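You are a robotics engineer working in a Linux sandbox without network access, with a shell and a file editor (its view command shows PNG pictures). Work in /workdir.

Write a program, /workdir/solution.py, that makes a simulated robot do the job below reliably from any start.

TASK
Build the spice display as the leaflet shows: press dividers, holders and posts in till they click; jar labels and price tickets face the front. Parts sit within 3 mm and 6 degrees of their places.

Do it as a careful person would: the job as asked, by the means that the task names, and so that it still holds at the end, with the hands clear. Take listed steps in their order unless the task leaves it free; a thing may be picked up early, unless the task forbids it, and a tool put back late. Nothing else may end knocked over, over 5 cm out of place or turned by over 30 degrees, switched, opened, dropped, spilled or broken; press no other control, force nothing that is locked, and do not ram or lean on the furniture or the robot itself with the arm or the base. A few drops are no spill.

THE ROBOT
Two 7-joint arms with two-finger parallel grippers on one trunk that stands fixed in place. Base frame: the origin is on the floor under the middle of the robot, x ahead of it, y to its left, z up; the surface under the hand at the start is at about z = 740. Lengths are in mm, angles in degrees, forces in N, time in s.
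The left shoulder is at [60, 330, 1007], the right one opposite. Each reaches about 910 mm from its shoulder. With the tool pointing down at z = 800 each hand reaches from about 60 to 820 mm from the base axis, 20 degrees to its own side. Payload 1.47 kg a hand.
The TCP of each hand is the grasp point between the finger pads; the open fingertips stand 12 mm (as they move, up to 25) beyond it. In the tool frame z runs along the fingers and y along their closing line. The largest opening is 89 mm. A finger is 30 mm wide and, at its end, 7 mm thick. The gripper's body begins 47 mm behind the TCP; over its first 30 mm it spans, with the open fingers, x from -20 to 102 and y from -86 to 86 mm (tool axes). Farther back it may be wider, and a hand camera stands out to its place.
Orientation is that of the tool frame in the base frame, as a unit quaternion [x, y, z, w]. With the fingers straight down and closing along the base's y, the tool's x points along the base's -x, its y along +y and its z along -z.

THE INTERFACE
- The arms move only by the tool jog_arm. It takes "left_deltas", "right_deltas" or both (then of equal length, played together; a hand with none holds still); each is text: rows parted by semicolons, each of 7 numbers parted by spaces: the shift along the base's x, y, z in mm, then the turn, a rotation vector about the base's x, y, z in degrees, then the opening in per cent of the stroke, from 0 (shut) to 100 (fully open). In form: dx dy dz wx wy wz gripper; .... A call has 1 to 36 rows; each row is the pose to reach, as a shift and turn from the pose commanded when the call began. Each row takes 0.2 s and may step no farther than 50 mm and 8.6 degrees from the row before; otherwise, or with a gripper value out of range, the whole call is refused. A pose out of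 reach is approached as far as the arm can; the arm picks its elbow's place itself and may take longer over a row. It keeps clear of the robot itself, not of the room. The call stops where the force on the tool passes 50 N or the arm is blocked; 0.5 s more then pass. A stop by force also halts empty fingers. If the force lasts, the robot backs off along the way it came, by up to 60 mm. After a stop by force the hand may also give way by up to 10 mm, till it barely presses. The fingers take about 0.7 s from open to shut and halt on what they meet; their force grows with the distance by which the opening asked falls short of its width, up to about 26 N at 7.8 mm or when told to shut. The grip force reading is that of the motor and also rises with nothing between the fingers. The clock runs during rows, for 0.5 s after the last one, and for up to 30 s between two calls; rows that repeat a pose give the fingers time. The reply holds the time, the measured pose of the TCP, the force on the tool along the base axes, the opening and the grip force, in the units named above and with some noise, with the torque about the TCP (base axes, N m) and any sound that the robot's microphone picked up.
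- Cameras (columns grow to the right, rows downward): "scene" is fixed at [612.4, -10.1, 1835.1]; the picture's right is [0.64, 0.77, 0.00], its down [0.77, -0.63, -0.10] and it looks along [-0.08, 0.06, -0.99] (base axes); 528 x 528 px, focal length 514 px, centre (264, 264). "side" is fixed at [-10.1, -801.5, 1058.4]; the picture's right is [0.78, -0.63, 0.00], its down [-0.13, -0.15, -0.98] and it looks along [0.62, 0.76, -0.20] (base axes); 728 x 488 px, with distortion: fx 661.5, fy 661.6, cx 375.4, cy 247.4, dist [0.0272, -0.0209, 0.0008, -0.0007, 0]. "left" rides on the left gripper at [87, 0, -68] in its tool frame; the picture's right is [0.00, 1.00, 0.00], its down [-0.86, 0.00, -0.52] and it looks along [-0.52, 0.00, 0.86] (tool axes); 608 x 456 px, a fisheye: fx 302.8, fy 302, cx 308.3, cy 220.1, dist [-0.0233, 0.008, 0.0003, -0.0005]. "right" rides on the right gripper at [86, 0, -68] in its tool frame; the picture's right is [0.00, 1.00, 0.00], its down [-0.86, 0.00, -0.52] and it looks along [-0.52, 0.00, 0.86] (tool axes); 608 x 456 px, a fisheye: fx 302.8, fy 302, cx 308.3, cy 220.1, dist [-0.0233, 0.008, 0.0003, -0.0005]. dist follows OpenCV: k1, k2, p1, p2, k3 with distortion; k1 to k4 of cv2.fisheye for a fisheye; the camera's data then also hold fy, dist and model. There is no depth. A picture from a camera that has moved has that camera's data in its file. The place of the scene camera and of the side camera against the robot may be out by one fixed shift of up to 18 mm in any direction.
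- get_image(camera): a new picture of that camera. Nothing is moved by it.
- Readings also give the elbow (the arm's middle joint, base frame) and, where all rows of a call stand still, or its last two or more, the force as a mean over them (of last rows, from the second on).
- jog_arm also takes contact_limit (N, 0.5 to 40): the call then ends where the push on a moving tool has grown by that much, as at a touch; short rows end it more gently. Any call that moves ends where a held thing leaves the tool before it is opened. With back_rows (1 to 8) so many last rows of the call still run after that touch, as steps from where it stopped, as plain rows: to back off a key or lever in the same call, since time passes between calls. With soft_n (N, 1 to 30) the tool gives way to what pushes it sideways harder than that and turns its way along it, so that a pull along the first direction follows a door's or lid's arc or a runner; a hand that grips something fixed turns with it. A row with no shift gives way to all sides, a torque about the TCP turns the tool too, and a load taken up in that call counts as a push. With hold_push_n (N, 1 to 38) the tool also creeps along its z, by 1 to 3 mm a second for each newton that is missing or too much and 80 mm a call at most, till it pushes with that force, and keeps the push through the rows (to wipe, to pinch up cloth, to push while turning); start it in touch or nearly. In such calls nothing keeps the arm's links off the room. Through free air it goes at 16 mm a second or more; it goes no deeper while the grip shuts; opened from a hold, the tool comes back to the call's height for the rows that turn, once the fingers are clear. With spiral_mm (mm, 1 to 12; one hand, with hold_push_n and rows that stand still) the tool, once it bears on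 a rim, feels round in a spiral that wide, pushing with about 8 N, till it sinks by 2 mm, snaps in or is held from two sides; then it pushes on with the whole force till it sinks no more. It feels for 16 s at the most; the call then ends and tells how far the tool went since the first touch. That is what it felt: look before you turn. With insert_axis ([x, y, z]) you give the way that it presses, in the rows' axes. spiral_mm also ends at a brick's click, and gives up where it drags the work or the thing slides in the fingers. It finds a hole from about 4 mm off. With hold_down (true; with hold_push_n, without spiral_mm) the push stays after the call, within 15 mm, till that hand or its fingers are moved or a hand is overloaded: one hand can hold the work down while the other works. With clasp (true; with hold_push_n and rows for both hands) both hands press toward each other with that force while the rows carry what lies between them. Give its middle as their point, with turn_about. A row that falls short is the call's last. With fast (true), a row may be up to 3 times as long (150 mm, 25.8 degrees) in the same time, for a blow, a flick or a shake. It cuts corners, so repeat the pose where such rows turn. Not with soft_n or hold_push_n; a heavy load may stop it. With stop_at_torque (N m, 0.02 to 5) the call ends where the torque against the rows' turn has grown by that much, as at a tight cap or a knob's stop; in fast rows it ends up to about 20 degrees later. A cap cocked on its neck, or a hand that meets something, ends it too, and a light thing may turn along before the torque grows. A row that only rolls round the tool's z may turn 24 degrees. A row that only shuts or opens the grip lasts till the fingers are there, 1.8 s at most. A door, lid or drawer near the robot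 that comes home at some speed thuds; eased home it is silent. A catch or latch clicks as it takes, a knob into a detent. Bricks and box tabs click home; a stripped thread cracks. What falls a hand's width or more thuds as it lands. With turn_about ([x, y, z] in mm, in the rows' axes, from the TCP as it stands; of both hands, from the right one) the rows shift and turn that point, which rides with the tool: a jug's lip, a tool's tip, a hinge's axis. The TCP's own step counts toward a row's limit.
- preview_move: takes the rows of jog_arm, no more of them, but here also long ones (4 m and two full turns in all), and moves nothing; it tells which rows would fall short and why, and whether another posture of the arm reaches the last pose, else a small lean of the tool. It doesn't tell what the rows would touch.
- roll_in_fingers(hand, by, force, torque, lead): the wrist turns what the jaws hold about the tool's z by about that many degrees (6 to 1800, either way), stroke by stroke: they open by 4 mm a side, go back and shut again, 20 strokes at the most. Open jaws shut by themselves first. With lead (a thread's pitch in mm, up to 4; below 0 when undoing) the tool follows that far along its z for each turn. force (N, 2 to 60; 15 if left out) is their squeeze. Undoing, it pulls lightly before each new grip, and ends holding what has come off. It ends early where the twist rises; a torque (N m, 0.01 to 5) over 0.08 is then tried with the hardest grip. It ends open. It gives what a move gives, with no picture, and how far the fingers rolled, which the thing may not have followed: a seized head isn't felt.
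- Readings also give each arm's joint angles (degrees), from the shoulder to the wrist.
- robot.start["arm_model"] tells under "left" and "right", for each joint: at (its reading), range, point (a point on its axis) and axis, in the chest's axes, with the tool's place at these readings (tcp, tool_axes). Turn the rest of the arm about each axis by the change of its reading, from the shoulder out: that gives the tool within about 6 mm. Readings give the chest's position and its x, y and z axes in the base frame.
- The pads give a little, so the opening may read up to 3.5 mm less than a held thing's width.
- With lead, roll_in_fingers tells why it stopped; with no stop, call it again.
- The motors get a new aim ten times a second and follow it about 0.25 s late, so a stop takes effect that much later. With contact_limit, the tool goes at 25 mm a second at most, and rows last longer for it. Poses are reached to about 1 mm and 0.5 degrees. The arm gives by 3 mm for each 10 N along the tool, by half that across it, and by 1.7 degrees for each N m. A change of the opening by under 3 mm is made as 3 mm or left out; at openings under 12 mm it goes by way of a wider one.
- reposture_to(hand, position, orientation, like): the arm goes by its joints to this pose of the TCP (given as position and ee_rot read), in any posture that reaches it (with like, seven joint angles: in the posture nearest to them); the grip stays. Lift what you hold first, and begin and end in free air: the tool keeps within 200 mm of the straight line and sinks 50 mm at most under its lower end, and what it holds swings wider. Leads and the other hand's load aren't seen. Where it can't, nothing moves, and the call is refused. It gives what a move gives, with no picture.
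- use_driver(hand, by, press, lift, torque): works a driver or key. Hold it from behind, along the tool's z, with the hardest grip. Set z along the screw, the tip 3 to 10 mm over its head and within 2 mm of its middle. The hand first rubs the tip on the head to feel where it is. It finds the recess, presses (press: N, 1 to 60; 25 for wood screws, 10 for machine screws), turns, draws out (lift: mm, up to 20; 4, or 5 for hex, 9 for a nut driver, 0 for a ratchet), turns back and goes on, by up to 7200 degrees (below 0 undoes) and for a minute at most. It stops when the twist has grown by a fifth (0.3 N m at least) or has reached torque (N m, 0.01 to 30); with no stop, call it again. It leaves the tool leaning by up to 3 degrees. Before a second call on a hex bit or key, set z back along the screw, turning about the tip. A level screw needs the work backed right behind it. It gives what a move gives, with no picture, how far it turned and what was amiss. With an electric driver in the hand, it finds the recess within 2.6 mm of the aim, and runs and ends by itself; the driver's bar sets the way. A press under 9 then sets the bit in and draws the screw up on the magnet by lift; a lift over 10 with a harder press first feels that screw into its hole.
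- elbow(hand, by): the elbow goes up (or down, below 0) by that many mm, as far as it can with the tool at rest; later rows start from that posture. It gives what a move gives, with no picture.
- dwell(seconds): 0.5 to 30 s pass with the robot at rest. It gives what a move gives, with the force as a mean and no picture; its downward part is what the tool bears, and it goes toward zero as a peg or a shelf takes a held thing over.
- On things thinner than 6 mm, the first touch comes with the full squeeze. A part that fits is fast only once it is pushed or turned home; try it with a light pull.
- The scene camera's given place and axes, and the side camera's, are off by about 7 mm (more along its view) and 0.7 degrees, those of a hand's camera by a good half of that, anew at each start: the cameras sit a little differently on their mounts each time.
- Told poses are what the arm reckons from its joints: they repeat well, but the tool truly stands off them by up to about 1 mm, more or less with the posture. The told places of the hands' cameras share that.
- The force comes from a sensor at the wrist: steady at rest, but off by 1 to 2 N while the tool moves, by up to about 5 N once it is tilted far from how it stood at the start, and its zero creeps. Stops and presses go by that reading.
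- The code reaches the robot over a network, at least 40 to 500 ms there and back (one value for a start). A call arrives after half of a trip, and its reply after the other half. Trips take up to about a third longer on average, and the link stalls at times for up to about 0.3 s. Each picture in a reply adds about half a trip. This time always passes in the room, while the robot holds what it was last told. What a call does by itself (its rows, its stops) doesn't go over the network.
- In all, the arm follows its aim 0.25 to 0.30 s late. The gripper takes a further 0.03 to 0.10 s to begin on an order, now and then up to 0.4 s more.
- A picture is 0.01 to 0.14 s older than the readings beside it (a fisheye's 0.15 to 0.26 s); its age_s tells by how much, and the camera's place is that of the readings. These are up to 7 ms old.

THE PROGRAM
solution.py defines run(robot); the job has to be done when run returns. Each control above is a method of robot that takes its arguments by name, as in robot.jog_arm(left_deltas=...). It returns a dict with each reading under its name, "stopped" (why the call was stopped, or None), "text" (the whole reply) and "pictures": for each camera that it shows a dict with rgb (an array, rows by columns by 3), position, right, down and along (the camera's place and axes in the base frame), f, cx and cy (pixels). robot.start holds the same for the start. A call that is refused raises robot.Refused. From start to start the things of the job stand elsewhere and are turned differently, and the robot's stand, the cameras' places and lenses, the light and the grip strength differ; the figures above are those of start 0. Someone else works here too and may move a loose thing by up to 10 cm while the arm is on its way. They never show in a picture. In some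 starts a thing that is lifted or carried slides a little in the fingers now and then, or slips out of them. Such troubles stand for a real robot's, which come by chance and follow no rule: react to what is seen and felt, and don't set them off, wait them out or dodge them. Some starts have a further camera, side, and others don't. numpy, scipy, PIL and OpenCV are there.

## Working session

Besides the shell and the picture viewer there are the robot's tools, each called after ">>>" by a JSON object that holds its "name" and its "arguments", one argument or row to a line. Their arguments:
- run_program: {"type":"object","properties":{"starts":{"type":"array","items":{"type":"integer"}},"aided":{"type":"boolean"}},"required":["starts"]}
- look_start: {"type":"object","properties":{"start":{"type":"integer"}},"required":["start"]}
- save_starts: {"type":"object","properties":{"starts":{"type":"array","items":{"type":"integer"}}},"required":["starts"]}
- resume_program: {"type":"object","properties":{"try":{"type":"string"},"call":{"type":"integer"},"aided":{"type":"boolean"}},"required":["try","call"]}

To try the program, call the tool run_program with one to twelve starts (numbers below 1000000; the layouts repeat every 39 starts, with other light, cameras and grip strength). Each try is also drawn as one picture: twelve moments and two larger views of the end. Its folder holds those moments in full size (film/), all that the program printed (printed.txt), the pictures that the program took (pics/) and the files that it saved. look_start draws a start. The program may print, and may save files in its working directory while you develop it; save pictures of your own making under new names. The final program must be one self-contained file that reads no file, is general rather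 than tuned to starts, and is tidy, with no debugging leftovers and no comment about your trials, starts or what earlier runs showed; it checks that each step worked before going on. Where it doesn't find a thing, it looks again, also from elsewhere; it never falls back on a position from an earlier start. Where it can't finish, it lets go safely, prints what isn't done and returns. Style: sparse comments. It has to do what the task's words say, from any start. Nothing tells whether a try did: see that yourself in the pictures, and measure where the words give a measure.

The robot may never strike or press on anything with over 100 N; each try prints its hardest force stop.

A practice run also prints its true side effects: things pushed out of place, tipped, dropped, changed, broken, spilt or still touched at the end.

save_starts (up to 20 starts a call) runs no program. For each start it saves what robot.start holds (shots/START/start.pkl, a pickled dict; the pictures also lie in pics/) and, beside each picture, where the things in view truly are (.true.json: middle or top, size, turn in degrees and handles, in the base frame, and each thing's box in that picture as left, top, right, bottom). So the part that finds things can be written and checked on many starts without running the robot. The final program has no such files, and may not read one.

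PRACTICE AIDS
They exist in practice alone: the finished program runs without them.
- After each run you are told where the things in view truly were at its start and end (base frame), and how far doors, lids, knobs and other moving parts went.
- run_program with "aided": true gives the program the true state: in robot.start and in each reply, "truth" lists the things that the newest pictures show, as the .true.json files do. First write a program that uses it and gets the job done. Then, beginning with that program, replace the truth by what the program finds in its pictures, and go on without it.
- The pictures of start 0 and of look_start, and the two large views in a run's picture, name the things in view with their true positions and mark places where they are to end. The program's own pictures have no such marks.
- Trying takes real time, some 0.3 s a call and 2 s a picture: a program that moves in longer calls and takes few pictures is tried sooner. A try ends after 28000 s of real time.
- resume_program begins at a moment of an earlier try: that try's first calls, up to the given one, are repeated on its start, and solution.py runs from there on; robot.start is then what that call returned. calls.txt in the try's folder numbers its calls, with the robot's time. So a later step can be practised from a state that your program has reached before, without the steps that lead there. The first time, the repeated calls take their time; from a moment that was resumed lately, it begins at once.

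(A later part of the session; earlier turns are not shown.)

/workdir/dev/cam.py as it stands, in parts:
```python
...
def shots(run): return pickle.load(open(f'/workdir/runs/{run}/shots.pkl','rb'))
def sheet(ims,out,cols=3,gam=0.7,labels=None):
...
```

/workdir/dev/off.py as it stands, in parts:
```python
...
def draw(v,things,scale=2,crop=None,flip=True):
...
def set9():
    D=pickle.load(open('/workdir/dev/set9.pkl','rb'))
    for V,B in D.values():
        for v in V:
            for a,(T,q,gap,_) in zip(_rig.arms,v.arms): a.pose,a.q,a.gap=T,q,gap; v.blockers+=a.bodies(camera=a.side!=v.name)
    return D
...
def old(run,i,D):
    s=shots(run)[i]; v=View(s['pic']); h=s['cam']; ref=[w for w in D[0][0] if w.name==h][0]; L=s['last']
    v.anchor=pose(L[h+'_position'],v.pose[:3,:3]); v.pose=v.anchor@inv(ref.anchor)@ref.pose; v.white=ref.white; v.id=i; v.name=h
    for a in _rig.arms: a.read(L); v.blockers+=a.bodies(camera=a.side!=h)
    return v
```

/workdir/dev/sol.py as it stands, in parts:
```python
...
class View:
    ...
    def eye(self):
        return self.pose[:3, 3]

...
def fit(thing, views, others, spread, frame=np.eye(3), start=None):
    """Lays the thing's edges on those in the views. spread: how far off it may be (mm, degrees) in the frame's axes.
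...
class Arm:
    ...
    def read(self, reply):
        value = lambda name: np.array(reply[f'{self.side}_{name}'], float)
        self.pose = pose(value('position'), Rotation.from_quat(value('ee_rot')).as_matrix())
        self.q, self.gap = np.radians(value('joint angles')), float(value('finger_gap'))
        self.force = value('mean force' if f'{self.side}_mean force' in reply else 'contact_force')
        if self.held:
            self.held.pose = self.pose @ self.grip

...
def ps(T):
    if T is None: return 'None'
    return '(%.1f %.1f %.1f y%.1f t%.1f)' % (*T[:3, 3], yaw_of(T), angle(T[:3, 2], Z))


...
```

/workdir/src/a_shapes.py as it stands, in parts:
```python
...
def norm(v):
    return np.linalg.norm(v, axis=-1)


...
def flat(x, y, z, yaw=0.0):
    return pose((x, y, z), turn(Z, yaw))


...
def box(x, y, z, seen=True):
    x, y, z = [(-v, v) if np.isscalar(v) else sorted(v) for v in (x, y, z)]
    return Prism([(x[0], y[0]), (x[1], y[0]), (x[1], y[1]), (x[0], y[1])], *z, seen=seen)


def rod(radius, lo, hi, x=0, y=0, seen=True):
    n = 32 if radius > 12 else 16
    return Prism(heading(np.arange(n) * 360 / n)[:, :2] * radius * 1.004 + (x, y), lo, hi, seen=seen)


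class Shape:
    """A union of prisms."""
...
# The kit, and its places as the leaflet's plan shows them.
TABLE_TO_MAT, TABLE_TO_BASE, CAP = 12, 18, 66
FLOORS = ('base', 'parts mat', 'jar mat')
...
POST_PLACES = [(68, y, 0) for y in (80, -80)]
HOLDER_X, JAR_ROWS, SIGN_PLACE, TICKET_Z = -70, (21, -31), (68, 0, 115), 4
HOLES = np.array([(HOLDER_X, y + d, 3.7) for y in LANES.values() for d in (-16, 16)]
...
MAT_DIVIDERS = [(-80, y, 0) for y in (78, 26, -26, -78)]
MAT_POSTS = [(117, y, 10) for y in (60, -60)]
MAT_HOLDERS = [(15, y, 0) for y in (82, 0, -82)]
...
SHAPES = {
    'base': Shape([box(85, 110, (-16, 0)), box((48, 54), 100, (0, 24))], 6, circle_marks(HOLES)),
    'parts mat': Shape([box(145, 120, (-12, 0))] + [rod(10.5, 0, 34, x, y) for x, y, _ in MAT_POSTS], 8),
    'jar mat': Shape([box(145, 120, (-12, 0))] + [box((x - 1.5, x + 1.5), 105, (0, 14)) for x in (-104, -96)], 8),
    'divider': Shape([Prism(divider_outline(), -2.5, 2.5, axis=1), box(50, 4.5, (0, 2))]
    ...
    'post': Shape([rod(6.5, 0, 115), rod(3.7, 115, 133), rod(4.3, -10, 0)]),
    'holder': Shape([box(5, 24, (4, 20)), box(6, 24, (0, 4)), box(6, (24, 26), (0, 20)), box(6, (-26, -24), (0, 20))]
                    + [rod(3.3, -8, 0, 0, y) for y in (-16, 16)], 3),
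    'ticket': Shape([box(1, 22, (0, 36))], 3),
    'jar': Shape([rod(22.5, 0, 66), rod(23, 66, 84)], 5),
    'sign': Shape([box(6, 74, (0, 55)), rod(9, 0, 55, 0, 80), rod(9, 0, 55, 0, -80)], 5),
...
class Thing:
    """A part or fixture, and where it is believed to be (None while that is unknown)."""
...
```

```bash
cd /workdir && cat dev/hooks.py dev/off.py dev/fake.py dev/x_survey.py dev/build.py dev/top.py dev/leaf.py; ls runs; ls shots/0 shots/0/pics; du -sh runs shots; df -h . | tail -1
```

```text
# ---------------------------------------------------------------- development hooks
import os, pickle, time, copy
DEV = dict(n=0, calls=0, truth=None, t=0, on=os.path.basename(os.getcwd()) != 'workdir', rig=None, cpu=time.process_time())
np.set_printoptions(suppress=True, linewidth=200)


def log(*a):
    if DEV['on']:
        with open('log.txt', 'a') as f:
            print(*a, file=f)
    elif DEV.get('echo'):
        print(*a)


def ps(T):
    if T is None: return 'None'
    return '(%.1f %.1f %.1f y%.1f t%.1f)' % (*T[:3, 3], yaw_of(T), angle(T[:3, 2], Z))


def pt(T):
    return '(%.1f %.1f %.1f y%.0f t%.0f)' % (*T[:3, 3], np.degrees(np.arctan2(-T[0, 1], T[1, 1])), angle(T[:3, 2], -Z))


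def freeze(things):
    return [(t.kind, t.colour, None if t.pose is None else t.pose.copy(), t.placed) for t in things]


def note(what, *a):
    if what == 'call':
        rig, control, arguments, reply = a
        DEV['calls'] += 1; DEV['t'] = reply['t']; DEV['rig'] = rig
        side = arguments.get('hand') or ('left' if 'left_deltas' in arguments else 'right' if 'right_deltas' in arguments else None)
        extra = [l for l in reply['text'].split('\n') if l and not l.startswith(('left_', 'right_', 'chest', 't:', 'left joints', 'right joints', 'stopped'))]
        opts = {k: v for k, v in arguments.items() if 'deltas' not in k and k not in ('hand', 'position', 'orientation', 'like')}
        for arm in rig.arms:
            if arm.side == side or side is None and arm.held:
                log('  #%d t%.0f %s %s %s F%s g%.1f q%s' % (DEV['calls'], reply['t'], control[:3], arm.side[0], pt(arm.pose), arm.force.round(1), arm.gap,
                    np.degrees(arm.q).round().astype(int).tolist()), opts or '', reply['stopped'] or '', extra or '')
    elif what == 'look':
        arm, view = a
        view.id = DEV['n']; DEV['n'] += 1; DEV['calls'] += 1
        if not DEV['on']: return
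        rig = arm.rig if isinstance(arm, Arm) else arm
        name = arm.side if isinstance(arm, Arm) else 'scene'
        d = {k: v for k, v in view.__dict__.items() if k not in ('blockers', 'maps', 'rgb')}
        d.update(jpg=cv2.imencode('.png', view.rgb)[1], name=name, things=freeze(rig.things), truth=DEV['truth'], table=rig.table,
                 arms=[(x.pose, x.q, x.gap, x.held and rig.things.index(x.held)) for x in rig.arms])
        pickle.dump(d, open('v%03d.pkl' % view.id, 'wb'))
        log('  #%d view %d %s eye %s' % (DEV['calls'], view.id, name, view.eye.round()))
    else:
        log(what, *[ps(x) if isinstance(x, np.ndarray) and x.shape == (4, 4) else np.round(x, 2) if isinstance(x, (np.ndarray, float)) else str(x) for x in a])


def _picture(self, camera):
    reply = self.robot.get_image(camera=camera)
    DEV['truth'] = reply.get('truth')
    return reply['pictures'][camera]


Rig.picture = _picture
# offline helpers: load recorded views, overlays
import sys, glob, json; sys.path.insert(0,'/workdir/dev')
from fake import *
from cam import sheet
_rig=Rig(Fake(0))
def load1(f):
    d=pickle.load(open(f,'rb')); v=View.__new__(View); v.__dict__.update(d); v.rgb=cv2.imdecode(d['jpg'],1); v.maps={}; v.blockers=[]
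    for a,(T,q,gap,_) in zip(_rig.arms,d['arms']):
        a.pose,a.q,a.gap=T,q,gap; v.blockers+=a.bodies(camera=a.side!=d['name'])
    return v
def load(run,ids=None):
    fs=sorted(glob.glob(f'/workdir/runs/{run}/v[0-9]*.pkl'))
    return [load1(f) for f in (fs if ids is None else [fs[i] for i in ids])]
def things_of(v):
    out=[]
    for k,c,T,p in v.things:
        if k in SHAPES: t=Thing(k,T,c); t.placed=p; out.append(t)
    return out
def draw(v,things,scale=2,crop=None,flip=True):
    im=cv2.resize(v.rgb,None,fx=scale,fy=scale,interpolation=cv2.INTER_CUBIC)
    for t in things:
        if t.pose is None: continue
        E=t.shape.edges; T=inv(t.pose); eye=moved(T,v.eye); w=eye-E[:,:3]
        f1,f2=(E[:,6:9]*w).sum(1)>0,(E[:,9:12]*w).sum(1)>0; c=(E[:,6:9]*E[:,9:12]).sum(1)
        k=(f1!=f2)|(f1&f2&((c<.8)|(c>.9999))); P=E[k,:3]; P=P[~t.shape.hides(eye,P,-.15)]
        for u in v.project(moved(t.pose,P)): cv2.circle(im,tuple(np.round(((u+.5)*scale-.5)*4).astype(int)),2,(255,0,255),-1,cv2.LINE_AA,2)
    if crop is not None:
        c,r=crop; u=(v.project(np.asarray(c,float))+.5)*scale; im=cv2.getRectSubPix(im,(int(2*r*scale),int(2*r*scale*.8)),tuple(map(float,np.round(u))))
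    return np.ascontiguousarray(im[::-1,::-1]) if flip and v.fisheye is not None else im
def set9():
    D=pickle.load(open('/workdir/dev/set9.pkl','rb'))
    for V,B in D.values():
        for v in V:
            for a,(T,q,gap,_) in zip(_rig.arms,v.arms): a.pose,a.q,a.gap=T,q,gap; v.blockers+=a.bodies(camera=a.side!=v.name)
    return D
NAMES={'header sign':('sign',None,27.5),'lane divider':('divider',None,16),'ticket holder':('holder',None,6),'red price ticket':('ticket','red',18),'yellow price ticket':('ticket','yellow',18),'green price ticket':('ticket','green',18),
 'chilli flake jar':('jar','red',42),'five spice jar':('jar','yellow',42),'green pepper jar':('jar','green',42)}
def true_things(truths):
    T={}
    for L in truths:
        for t in L or []: T[(t['name'],tuple(t['centre']))]=t
    out=[]
    for t in T.values():
        if t['name'] in NAMES:
            k,c,h=NAMES[t['name']]; x=Thing(k,flat(*t['centre'][:2],t['centre'][2]-h,t['yaw']+90),c); x.tilt=t['tilt']; x.mid=np.array(t['centre']); out.append(x)
    return out
def true_mats(things):
    d=[t for t in things if t.kind=='divider']; k=[t for t in things if t.kind=='ticket']
    return [Thing(n,flat(*np.mean([t.pose[:3,3] for t in L],0)[:2],752,yaw_of(L[0].pose))@flat(x,0,0)) for n,L,x in (('parts mat',d,80),('jar mat',k,100))]
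from cam import shots
def old(run,i,D):
    s=shots(run)[i]; v=View(s['pic']); h=s['cam']; ref=[w for w in D[0][0] if w.name==h][0]; L=s['last']
    v.anchor=pose(L[h+'_position'],v.pose[:3,:3]); v.pose=v.anchor@inv(ref.anchor)@ref.pose; v.white=ref.white; v.id=i; v.name=h
    for a in _rig.arms: a.read(L); v.blockers+=a.bodies(camera=a.side!=h)
    return v
# offline kinematic stand-in for the robot (no pictures, no contact)
import sys; sys.path.insert(0,'/workdir/dev')
from sol import *
class Fake:
    class Refused(Exception): pass
    def __init__(s,start=0):
        s.start=pickle.load(open(f'/workdir/shots/{start}/start.pkl','rb')); s.r=dict(s.start); s.rig=Rig(s); s.arms={a.side:a for a in s.rig.arms}; s.t=0; s.width={}
    def put(s,a,T,q):
        a.pose,a.q=T,q; h=a.side
        s.r.update({h+'_position':T[:3,3].tolist(),h+'_ee_rot':Rotation.from_matrix(T[:3,:3]).as_quat().tolist(),h+'_joint angles':np.degrees(q).tolist(),'t':s.t,'text':'','stopped':None})
    def jog_arm(s,**k):
        h='left' if 'left_deltas' in k else 'right'; a=s.arms[h]; rows=np.array([r.split() for r in k[h+'_deltas'].split(';')],float)
        assert len(rows)<=36; q=a.q; last=a.pose
        for r in rows:
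            T=pose(a.pose[:3,3]+r[:3],turn(r[3:6],1)@a.pose[:3,:3])
            if norm(T[:3,3]-last[:3,3])>50 or norm(rotvec(T@inv(last)))>8.6: raise s.Refused('step %s'%r)
            q=a.solve(T,q); last=T
            if q is None: raise s.Refused('short')
        s.t+=.2*len(rows)+.8; s.r[h+'_finger_gap']=max(rows[-1,6]*.888,s.width.get(h,0)); s.put(a,T,q); return dict(s.r)
    def reposture_to(s,hand,position,orientation,like):
        s.t+=3; s.put(s.arms[hand],pose(position,Rotation.from_quat(orientation).as_matrix()),np.radians(like)); return dict(s.r)
    def dwell(s,seconds): s.t+=seconds; return dict(s.r)
    def get_image(s,camera): return dict(pictures=s.start['pictures'])
def run(robot):
    pickle.dump({k: v for k, v in robot.start.items() if k != 'pictures'}, open('start.pkl', 'wb'))
    rig = Rig(robot)
    for arm in rig.arms: arm.park()
    scene = View(rig.picture('scene')); scene.blockers = rig.arms[0].bodies() + rig.arms[1].bodies(); note('look', rig, scene)
    count, B = match_holes(scene, 758); note('base', count, B)
    base = Thing('base', B); rig.things.append(base)
    rig.things.append(Thing('keep', flat(*B[:3, 3]), shape=Shape([box((-200, 170), 480, (-18, 140)), Prism([(0, 130), (0, 400), (330, 400), (330, 260)], -400, 400, axis=1)], 50)))
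    for arm in rig.arms:
        az = np.degrees(np.arctan2(*(arm.shoulder - B[:3, 3])[1::-1]))
        views = []
        for da, el, d in ((0, 45, 300), (-80, 70, 260), (0, 88, 250), (80, 70, 260), (0, 60, 260)):
            v = arm.watch(base.pose[:3, 3], [az + da], el, d, stray=30)
            if v: views.append(v)
            if da == 80: rig.call('elbow', hand=arm.side, by=200)
        arm.mount, B2, n = calibrate(views, arm.mount, base.pose)
        arm.white = plate_colour(views, B2)
        note('base', B2, n, len(views), arm.white); base.pose = B2
        c = B2[:3, 3] + (-20, 300 * arm.outward, 0)
        for off, a, el, d in (((0, 0, 0), 180, 70, 330), ((40, 60 * arm.outward, 0), 90 * arm.outward, 65, 270), ((0, 0, 0), 180, 45, 300), ((30, 0, 0), -90 * arm.outward, 65, 270)):
            arm.watch(c + off, [a], el, d)
            if el == 45: rig.call('elbow', hand=arm.side, by=200)
        arm.park()
    print('cpu', time.process_time() - DEV['cpu'], 't', DEV['t'])
# usage: build.py [final] [extra module]   -> /workdir/solution.py (dev build keeps '#dev' lines and appends dev/hooks.py)
import sys, glob, re
final = 'final' in sys.argv
text = ''.join(open(f).read() for f in sorted(glob.glob('/workdir/src/*.py')))
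if final:
    text = ''.join(l for l in text.splitlines(True) if '#dev' not in l)
    assert 'note(' not in text
else:
    text += open('/workdir/dev/hooks.py').read()
    open('/workdir/dev/sol.py', 'w').write(text)
    for f in sys.argv[1:]: text += '\n' + open(f).read()
compile(text, 'solution.py', 'exec')
open('/workdir/solution.py', 'w').write(text)
print(len(text.splitlines()), 'lines')
import sys; sys.path.insert(0,'dev')
from cam import *
ims=[]
for s in range(39):
    d=pickle.load(open(f'shots/{s}/start.pkl','rb')); c=Cam(d['pictures']['scene'])
    im=c.plane([700,0,750],[0,-1,0],[-1,0,0],1250,900,4.2).copy()
    g=np.percentile(im,95); ims.append(np.clip(im*(200/g),0,255).astype(np.uint8))
sheet(ims,'a',6,0.8)
import sys; sys.path.insert(0,'dev')
from cam import *
from m1 import grid
from scipy.optimize import least_squares
from scipy import ndimage as ni
S=shots('005_start0'); c=Cam(S[11]['pic'])
# corners in flipped picture: TL,TR,BR,BL
uv=np.array([(219,187),(397,176),(404,304),(235,329)],float); uv=np.array([607,455])-uv
d=c.ray(uv)@c.R; n=d[:,:2]/d[:,2:]
def rect(n,res=.25,w=250,h=200):
    Hm=cv2.getPerspectiveTransform(np.float32([(-110,-85),(110,-85),(110,85),(-110,85)]),np.float32(n))
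    u=(np.arange(int(w/res))+.5)*res-w/2; v=(np.arange(int(h/res))+.5)*res-h/2
    U,V=np.meshgrid(u,v); q=np.stack([U,V,np.ones_like(U)],-1)@Hm.T
    m=c.proj(c.p+q@c.R.T).astype(np.float32); return cv2.remap(c.rgb,m[...,0],m[...,1],cv2.INTER_CUBIC),Hm
for it in range(3):
    im,Hm=rect(n); g=cv2.GaussianBlur(im.astype(np.float32).mean(2),(0,0),2); lines=[]
    for ax,pos in [(0,-85),(1,110),(0,85),(1,-110)]:
        pts=[]
        for t in np.linspace(-.9,.9,25):
            s=np.linspace(-3,3,61)+pos
            u,v=(np.full(61,t*110),s) if ax==0 else (s,np.full(61,t*85))
            p=ni.map_coordinates(g,[(v+100)/.25-.5,(u+125)/.25-.5],order=1); k=p.argmin(); pts.append((u[k],v[k]))
        pts=np.array(pts); m=pts.mean(0); nn=np.linalg.svd(pts-m)[2][1]; lines.append(np.r_[nn,-nn@m])
    cs=np.array([np.cross(lines[i-1],lines[i]) for i in range(4)])@Hm.T; n=cs[:,:2]/cs[:,2:]
im,Hm=rect(n)
f=im.astype(np.float32); sat=(f.max(2)-f.min(2))/f.max(2); l,k=ni.label(ni.binary_opening(cv2.GaussianBlur(sat,(0,0),2)>.3,iterations=6))
for i in range(1,k+1):
    y,x=np.nonzero(l==i)
    if len(x)>2000: print('x %.1f y %.1f w %.1f h %.1f'%(-((y.mean()+.5)*.25-100),-((x.mean()+.5)*.25-125),np.ptp(x)*.25,np.ptp(y)*.25))
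sheet([grid(im,250,200,.25)],'a')
003_start0
004_start0
005_start0
006_start0
007_start0
008_start0
008_start12
008_start17
008_start22
008_start5
008_start6
009_start0
009_start10
009_start2
009_start20
009_start21
009_start26
009_start31
009_start33
009_start36
009_start37
009_start4
009_start9
shots/0:
pics
start.pkl

shots/0/pics:
000_left.json
000_left.png
000_left.true.json
000_right.json
000_right.png
000_right.true.json
000_scene.json
000_scene.png
000_scene.true.json
000_side.json
000_side.png
000_side.true.json
456M	runs
196M	shots
/dev/vda        252G  2.3G   79G   3% /
```

View /workdir/start0/pics/000_scene.png

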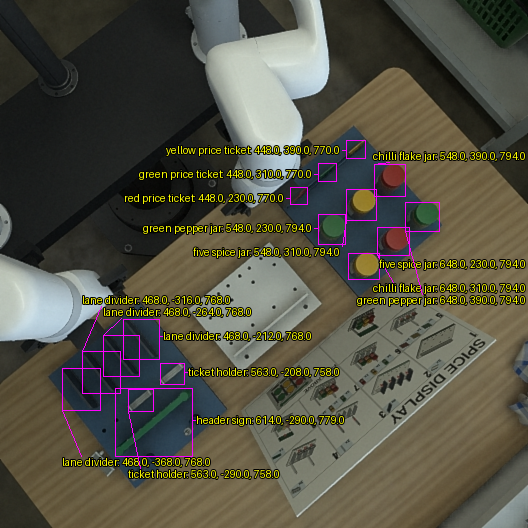

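View /workdir/start0/pics/000_side.png

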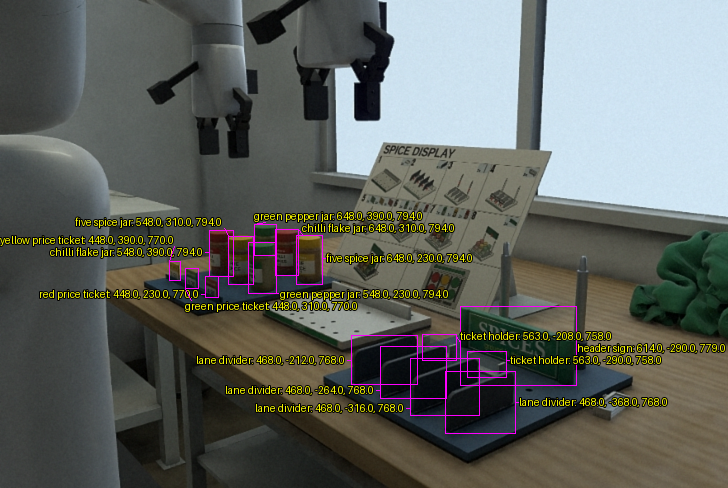

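```bash
cd /workdir && python3 dev/top.py && python3 -c "
from PIL import Image; print(Image.open('view/a.png').size)"; cat dev/cam.py | sed -n 1,48p
```

```text
(1782, 1498)
import numpy as np, pickle, cv2
from scipy.spatial.transform import Rotation as Rot
class Cam:
    def __init__(s,pic,corr=None):
        s.rgb=pic['rgb']; s.p=np.array(pic['position'],float)
        R=np.array([pic['right'],pic['down'],pic['along']],float).T
        u,_,vt=np.linalg.svd(R); s.R=u@vt
        if corr is not None:
            s.p=s.p+s.R@corr[:3]; s.R=s.R@Rot.from_rotvec(corr[3:6]).as_matrix()
        s.f=np.array([pic['f'],pic.get('fy',pic['f'])]); s.c=np.array([pic['cx'],pic['cy']]); s.k=np.array(pic.get('dist',[0]*5),float); s.model=pic.get('model')
    def proj(s,P):
        q=(np.asarray(P,float)-s.p)@s.R
        if s.model=='fisheye':
            r=np.hypot(q[...,0],q[...,1])+1e-9; t=np.arctan2(r,q[...,2]); t2=t*t
            k=s.k; td=t*(1+t2*(k[0]+t2*(k[1]+t2*(k[2]+t2*k[3]))))
            xy=q[...,:2]*(td/r)[...,None]
        else:
            xy=q[...,:2]/q[...,2:]
            if s.model=='radial':
                k=s.k; x,y=xy[...,0],xy[...,1]; r2=x*x+y*y; g=1+r2*(k[0]+r2*(k[1]+r2*k[4]))
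                xy=np.stack([x*g+2*k[2]*x*y+k[3]*(r2+2*x*x),y*g+k[2]*(r2+2*y*y)+2*k[3]*x*y],-1)
        return xy*s.f+s.c
    def ray(s,uv):
        xy=(np.asarray(uv,float)-s.c)/s.f
        if s.model=='fisheye':
            td=np.hypot(xy[...,0],xy[...,1])+1e-9; t=td.copy(); k=s.k
            for _ in range(6): t2=t*t; t=td/(1+t2*(k[0]+t2*(k[1]+t2*(k[2]+t2*k[3]))))
            d=np.concatenate([xy*(np.sin(t)/td)[...,None],np.cos(t)[...,None]],-1)
        else:
            d=np.concatenate([xy,np.ones_like(xy[...,:1])],-1); d/=np.linalg.norm(d,axis=-1,keepdims=True)
        return d@s.R.T
    def onz(s,uv,z):
        d=s.ray(uv); return s.p+d*((z-s.p[2])/d[...,2])[...,None]
    def plane(s,o,a,b,w,h,res):
        # image of the plane o + a*u + b*v, centred at o
        u=(np.arange(int(w/res))+.5)*res-w/2; v=(np.arange(int(h/res))+.5)*res-h/2
        P=np.asarray(o,float)+u[None,:,None]*np.asarray(a,float)+v[:,None,None]*np.asarray(b,float)
        m=s.proj(P).astype(np.float32)
        return cv2.remap(s.rgb,m[...,0],m[...,1],cv2.INTER_CUBIC)
def shots(run): return pickle.load(open(f'/workdir/runs/{run}/shots.pkl','rb'))
def sheet(ims,out,cols=3,gam=0.7,labels=None):
    from PIL import Image
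    H=max(i.shape[0] for i in ims); W=max(i.shape[1] for i in ims)
    ims=[cv2.copyMakeBorder((255*(i/255.)**gam).astype(np.uint8),0,H-i.shape[0],0,W-i.shape[1],0) for i in ims]
    for k,i in enumerate(ims): cv2.putText(i,str(labels[k] if labels else k),(3,14),0,0.45,(255,255,0),1)
    cols=min(cols,len(ims))
    while len(ims)%cols: ims.append(np.zeros_like(ims[0]))
    Image.fromarray(np.vstack([np.hstack(ims[i:i+cols]) for i in range(0,len(ims),cols)])).save('/workdir/view/'+out+'.png')
```

View /workdir/view/a.png

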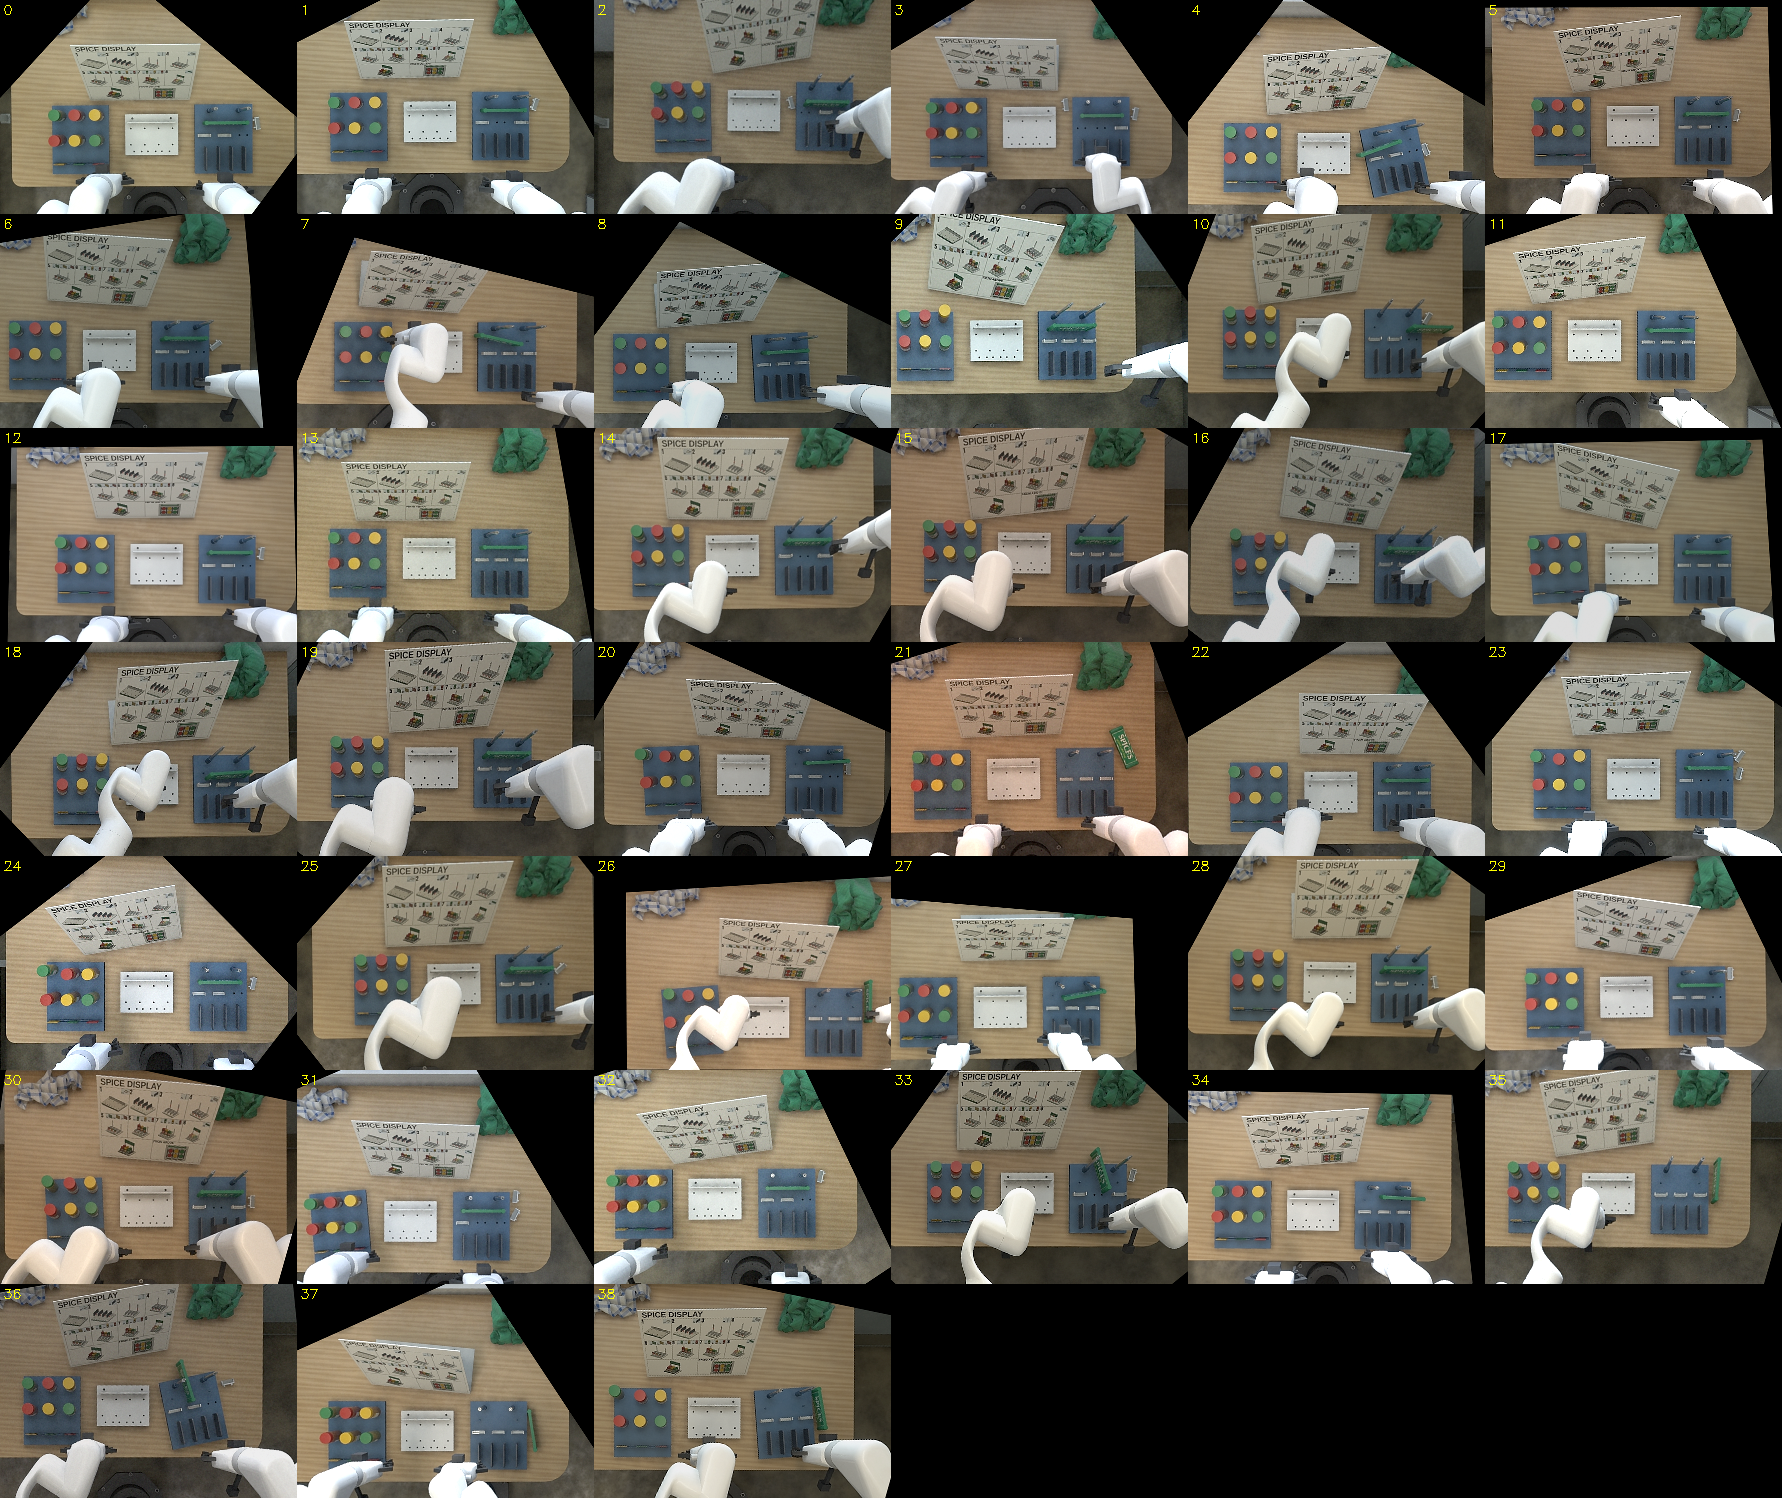

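```bash
cd /workdir && python3 dev/build.py && cat dev/m1.py | head -20; python3 - <<'E'
import sys; sys.path.insert(0,'dev')
from cam import *
for r in ['004','005','006','007']:
    S=shots(r+'_start0'); print(r,[(i,s['cam'][0],np.round(s['pic']['position']).astype(int).tolist()) for i,s in enumerate(S)])
E
```

```text
1024 lines
import sys; sys.path.insert(0,'dev')
from cam import *
corr=np.load('dev/corr0.npy'); S=shots('004_start0')
C=[Cam(s['pic'],corr) for s in S]
def grid(im,w,h,res,step=10):
    im=im.copy()
    for u in np.arange(-(w//2//step)*step,w/2,step):
        x=int(round((u+w/2)/res-.5)); im[:6,x]=255; im[-6:,x]=255; im[::8,x]=(255,255,0)
        if u%(2*step)==0: cv2.putText(im,'%d'%u,(x-10,im.shape[0]-10),0,.35,(255,255,255),1)
    for v in np.arange(-(h//2//step)*step,h/2,step):
        y=int(round((v+h/2)/res-.5)); im[y,:6]=255; im[y,::8]=(255,255,0)
        if v%(2*step)==0: cv2.putText(im,'%d'%-v,(8,y+4),0,.35,(255,255,255),1)
    return im
def pl(c,o,a,b,w,h,res,step=10): return grid(c.plane(o,a,b,w,h,res),w,h,res,step)
if __name__=='__main__':
    sheet([pl(C[7],[560.3,12.9,757.6],[0,-1,0],[-1,0,0],230,210,.3),pl(C[5],[560.3,12.9,757.6],[0,-1,0],[-1,0,0],230,210,.3)],'a',2)
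004 [(0, 'r', [473, 12, 947]), (1, 'r', [493, -28, 908]), (2, 'r', [487, 53, 912]), (3, 'r', [462, 12, 1042]), (4, 'r', [498, 74, 967]), (5, 'r', [560, 98, 928]), (6, 'r', [622, 74, 967]), (7, 'r', [637, 12, 918]), (8, 'r', [570, 12, 997]), (9, 'r', [559, 99, 1017]), (10, 'r', [474, 14, 1017]), (11, 'r', [494, -54, 928]), (12, 'r', [393, 13, 855]), (13, 'r', [422, -288, 1042]), (14, 'r', [394, -287, 917]), (15, 'r', [468, -247, 881]), (16, 'r', [485, -327, 905]), (17, 'r', [503, -417, 868]), (18, 'r', [503, -417, 1017]), (19, 'r', [591, -330, 1017]), (20, 'r', [470, -223, 883]), (21, 'r', [471, -240, 1017]), (22, 'r', [647, -288, 1027]), (23, 'r', [609, -287, 1048])]
005 [(0, 'l', [473, 11, 949]), (1, 'l', [523, 90, 998]), (2, 'l', [524, 90, 1000]), (3, 'l', [524, 90, 999]), (4, 'l', [524, 90, 999]), (5, 'l', [524, 90, 999]), (6, 'l', [524, 90, 999]), (7, 'l', [524, 90, 999]), (8, 'l', [453, 11, 1018]), (9, 'l', [558, 19, 936]), (10, 'l', [607, 9, 914]), (11, 'l', [619, -9, 876]), (12, 'l', [598, 10, 935]), (13, 'l', [332, 312, 855]), (14, 'l', [333, 240, 856]), (15, 'l', [425, 312, 934]), (16, 'l', [363, 311, 1018]), (17, 'l', [407, 386, 1019]), (18, 'l', [406, 386, 1018]), (19, 'l', [405, 380, 1019]), (20, 'r', [334, -118, 987]), (21, 'l', [405, 380, 1019]), (22, 'r', [334, -118, 988]), (23, 'l', [405, 380, 1019]), (24, 'r', [420, -30, 987]), (25, 'l', [405, 380, 1019]), (26, 'r', [420, -31, 988]), (27, 'l', [405, 380, 1019]), (28, 'r', [420, -30, 987]), (29, 'l', [405, 380, 1019]), (30, 'r', [420, -31, 987])]
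006 [(0, 'l', [435, 11, 935]), (1, 'l', [550, -76, 928]), (2, 'l', [636, 11, 929]), (3, 'l', [607, 11, 1044]), (4, 'l', [550, 98, 969]), (5, 'l', [450, 163, 991]), (6, 'r', [536, -117, 982]), (7, 'l', [450, 164, 991]), (8, 'r', [536, -117, 982]), (9, 'l', [450, 163, 991]), (10, 'r', [451, -31, 982]), (11, 'l', [450, 163, 991]), (12, 'r', [450, -30, 982]), (13, 'l', [450, 163, 991]), (14, 'r', [450, -31, 983]), (15, 'l', [450, 163, 991]), (16, 'r', [450, -30, 982])]
007 [(0, 'r', [554, -210, 864]), (1, 'l', [560, 260, 876]), (2, 'r', [646, -74, 882]), (3, 'l', [559, 260, 876]), (4, 'l', [560, 260, 876]), (5, 'l', [560, 260, 876]), (6, 'r', [646, -16, 882]), (7, 'l', [559, 260, 876]), (8, 'l', [560, 260, 876]), (9, 'l', [559, 340, 876]), (10, 'r', [649, 41, 883]), (11, 'l', [559, 340, 876]), (12, 'l', [559, 340, 876]), (13, 'r', [752, -228, 1017]), (14, 'l', [559, 340, 876]), (15, 'r', [723, -68, 1004]), (16, 'l', [559, 340, 876]), (17, 'r', [563, -119, 937]), (18, 'l', [400, 184, 866]), (19, 'r', [498, 41, 872]), (20, 'l', [400, 185, 866])]
```

```bash
cd /workdir && cat > /tmp/a.py <<'E'
import sys; sys.path.insert(0,'/workdir/dev')
from off import *
D=set9()
ims=[]
for run,i,c,r in [('004_start0',20,(563,-208,762),32),('004_start0',15,(563,-208,762),32),('004_start0',17,(610,-432,746),40),('007_start0',18,(498,68,772),34),('007_start0',19,(498,68,772),45),('007_start0',20,(498,68,768),34),('005_start0',13,(448,310,768),50),('005_start0',14,(448,230,768),50)]:
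    v=old(run,i,D); ims.append(cv2.resize(draw(v,[],6,(c,r*1.3)),(480,384),interpolation=cv2.INTER_AREA))
sheet(ims,'a',4,.7)
E
python3 /tmp/a.py
```

```text
(no output)
```

View /workdir/view/a.png

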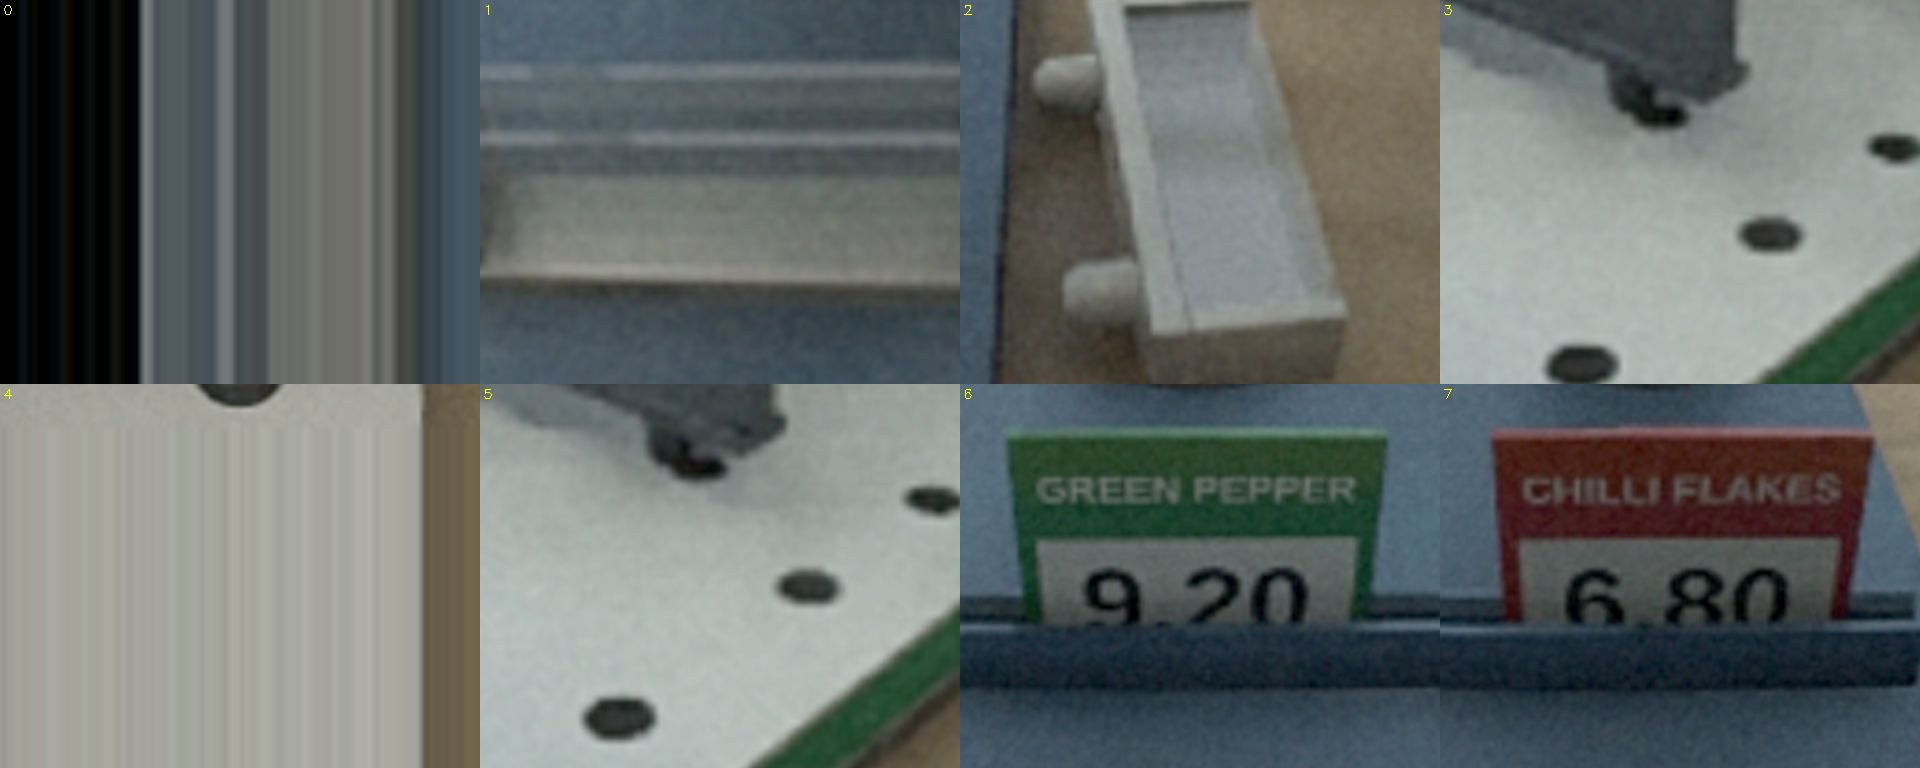

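```bash
cd /workdir && python3 - <<'E'
s=open('src/a_shapes.py').read()
s=s.replace("box((48, 54), 100, (0, 24))","box((48, 54), 100, (0, 20))")
s=s.replace("MAT_POSTS = [(117, y, 10)","MAT_POSTS = [(118.5, y, 10)")
s=s.replace("[box((x - 1.5, x + 1.5), 105, (0, 14)) for x in (-104, -96)]","[box((x - 1, x + 1), 108, (0, 10)) for x in (-103, -97)]")
s=s.replace("""Shape([box(5, 24, (4, 20)), box(6, 24, (0, 4)), box(6, (24, 26), (0, 20)), box(6, (-26, -24), (0, 20))]""","""Shape([box((3.5, 4.5), 23.5, (3, 20)), box((-4.5, -3.5), 23.5, (3, 20)), box(6, 23.5, (0, 3)),
                     box(6, (23.5, 26), (0, 20)), box(6, (-26, -23.5), (0, 20))]""")
s=s.replace("rod(22.5, 0, 66), rod(23, 66, 84)","rod(22, 0, 67), rod(23, 67, 84)").replace("12, 18, 66","12, 18, 67")
open('src/a_shapes.py','w').write(s)
E
python3 dev/build.py; cat > /tmp/a.py <<'E'
import sys; sys.path.insert(0,'/workdir/dev')
from off import *
D=set9()
ims=[]
H=Thing('holder',flat(563,-208,752)); 
V=[old('004_start0',i,D) for i in (14,15,16,19)]
H.pose=fit(H,V,[],(2,2,1,0,0,3))[0]; print(ps(H.pose))
for v in V[:3]:
    ims.append(cv2.resize(draw(v,[H],6,((563,-208,762),38*300/norm(v.eye-H.centre))),(600,480),interpolation=cv2.INTER_AREA))
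K=Thing('ticket',flat(448,230,752),'red'); M=Thing('jar mat',flat(548,310,752))
V=[old('005_start0',i,D) for i in (13,14,15,16)]
K.pose=fit(K,V,[M],(2,2,1,0,0,3))[0]; print(ps(K.pose))
for v in V[:3]:
    ims.append(cv2.resize(draw(v,[K,M],6,((448,225,762),42*300/norm(v.eye-K.centre))),(600,480),interpolation=cv2.INTER_AREA))
sheet(ims,'a',3,.7)
E
python3 /tmp/a.py
```

```text
1025 lines
(564.4 -207.6 752.2 y-0.1 t0.0)
(448.3 230.0 751.0 y0.3 t0.0)
```

View /workdir/view/a.png

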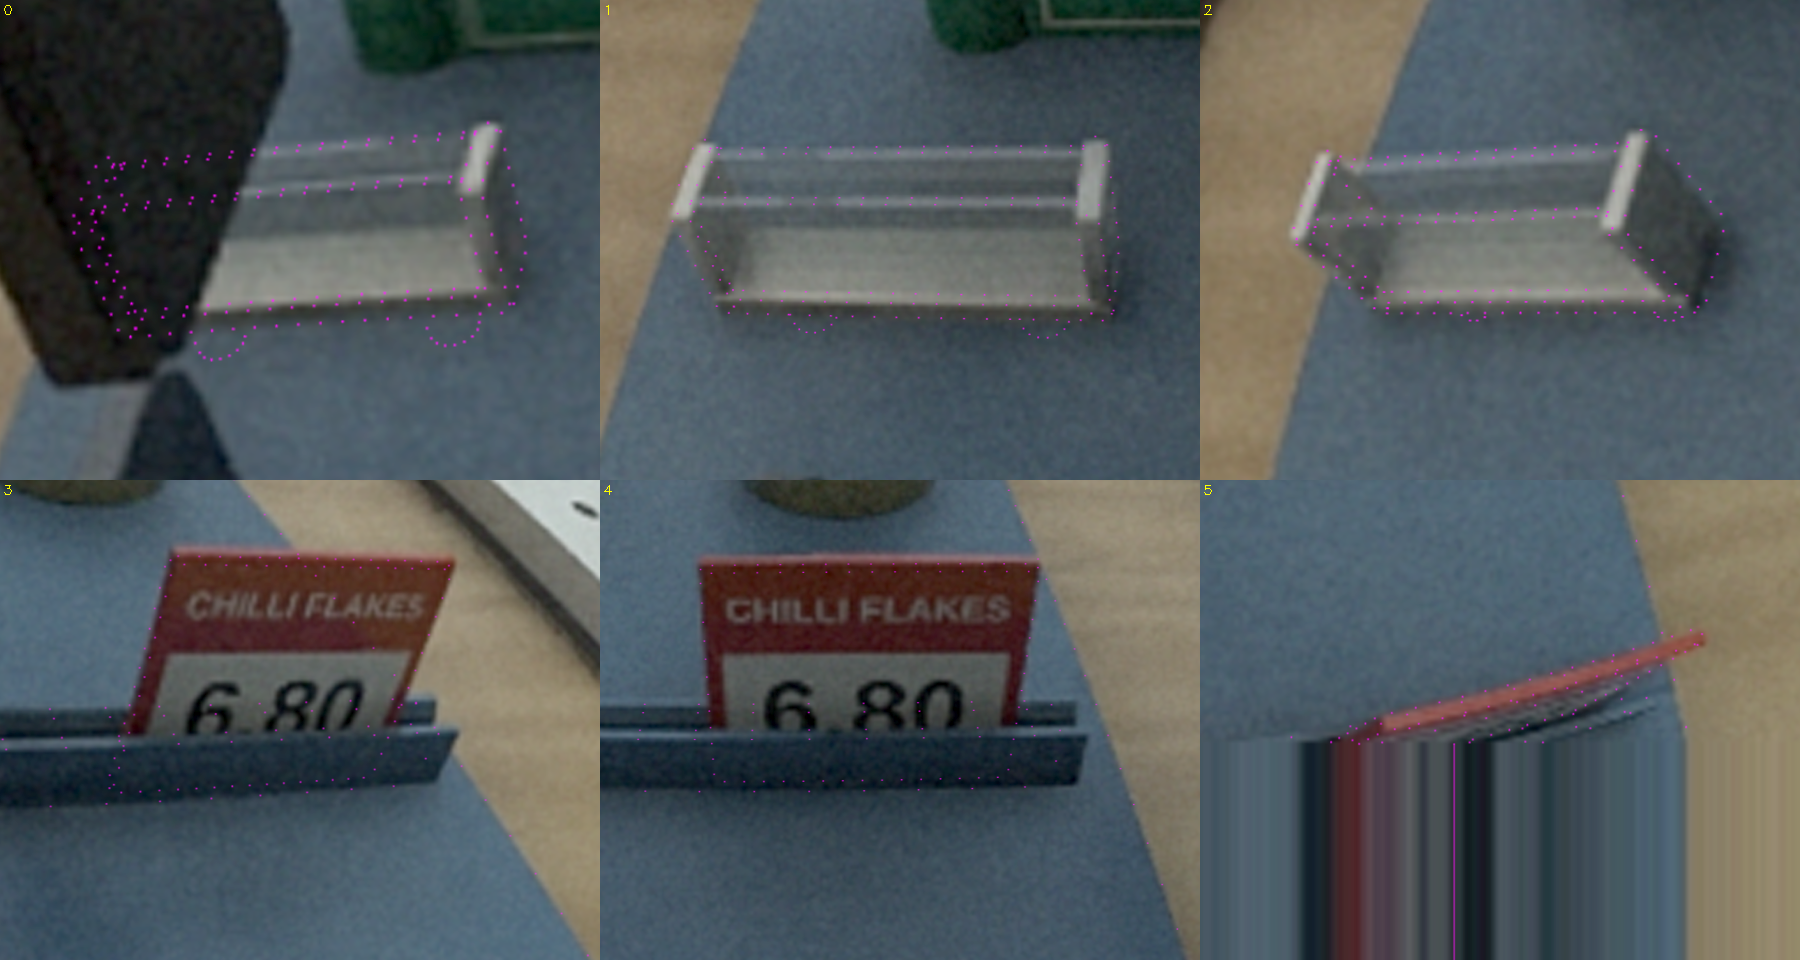

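```bash
cd /workdir && python3 - <<'E'
s=open('src/a_shapes.py').read()
s=s.replace("108, (0, 10)) for x in (-103, -97)","110, (0, 10)) for x in (-103, -97)")
s=s.replace("""Shape([box((3.5, 4.5), 23.5, (3, 20)), box((-4.5, -3.5), 23.5, (3, 20)), box(6, 23.5, (0, 3)),
                     box(6, (23.5, 26), (0, 20)), box(6, (-26, -23.5), (0, 20))]""","""Shape([box((3.5, 4.5), 23, (2, 20)), box((-4.5, -3.5), 23, (2, 20)), box(6, 23, (0, 2)),
                     box(6, (23, 26), (0, 20)), box(6, (-26, -23), (0, 20))]""").replace("(68, 0, 115), 4","(68, 0, 115), 2")
open('src/a_shapes.py','w').write(s)
E
python3 dev/build.py; cat > /tmp/a.py <<'E'
import sys; sys.path.insert(0,'/workdir/dev')
from off import *
D=set9()
V,B=D[37]
print([(v.id,v.name,v.cal,v.eye.round().tolist()) for v in V])
sheet([draw(V[i],[],1) for i in (0,1,5,10,14,2)],'a',3,.7)
E
python3 /tmp/a.py
```

```text
1025 lines
[(0, 'scene', False, [692.0, -381.0, 2125.0]), (1, 'left', True, [377.0, 226.0, 971.0]), (2, 'left', True, [565.0, 164.0, 1006.0]), (3, 'left', True, [477.0, 74.0, 1007.0]), (4, 'left', True, [474.0, 2.0, 1006.0]), (5, 'left', True, [401.0, 108.0, 986.0]), (6, 'left', False, [396.0, 420.0, 1072.0]), (7, 'left', False, [538.0, 540.0, 1007.0]), (8, 'left', False, [256.0, 428.0, 1003.0]), (9, 'left', False, [526.0, 243.0, 1007.0]), (10, 'right', True, [403.0, -108.0, 964.0]), (11, 'right', True, [451.0, 112.0, 993.0]), (12, 'right', True, [471.0, 50.0, 993.0]), (13, 'right', True, [561.0, -10.0, 993.0]), (14, 'right', True, [449.0, -42.0, 974.0]), (15, 'right', False, [391.0, -215.0, 1060.0]), (16, 'right', False, [541.0, -411.0, 995.0]), (17, 'right', False, [293.0, -242.0, 965.0])]
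```

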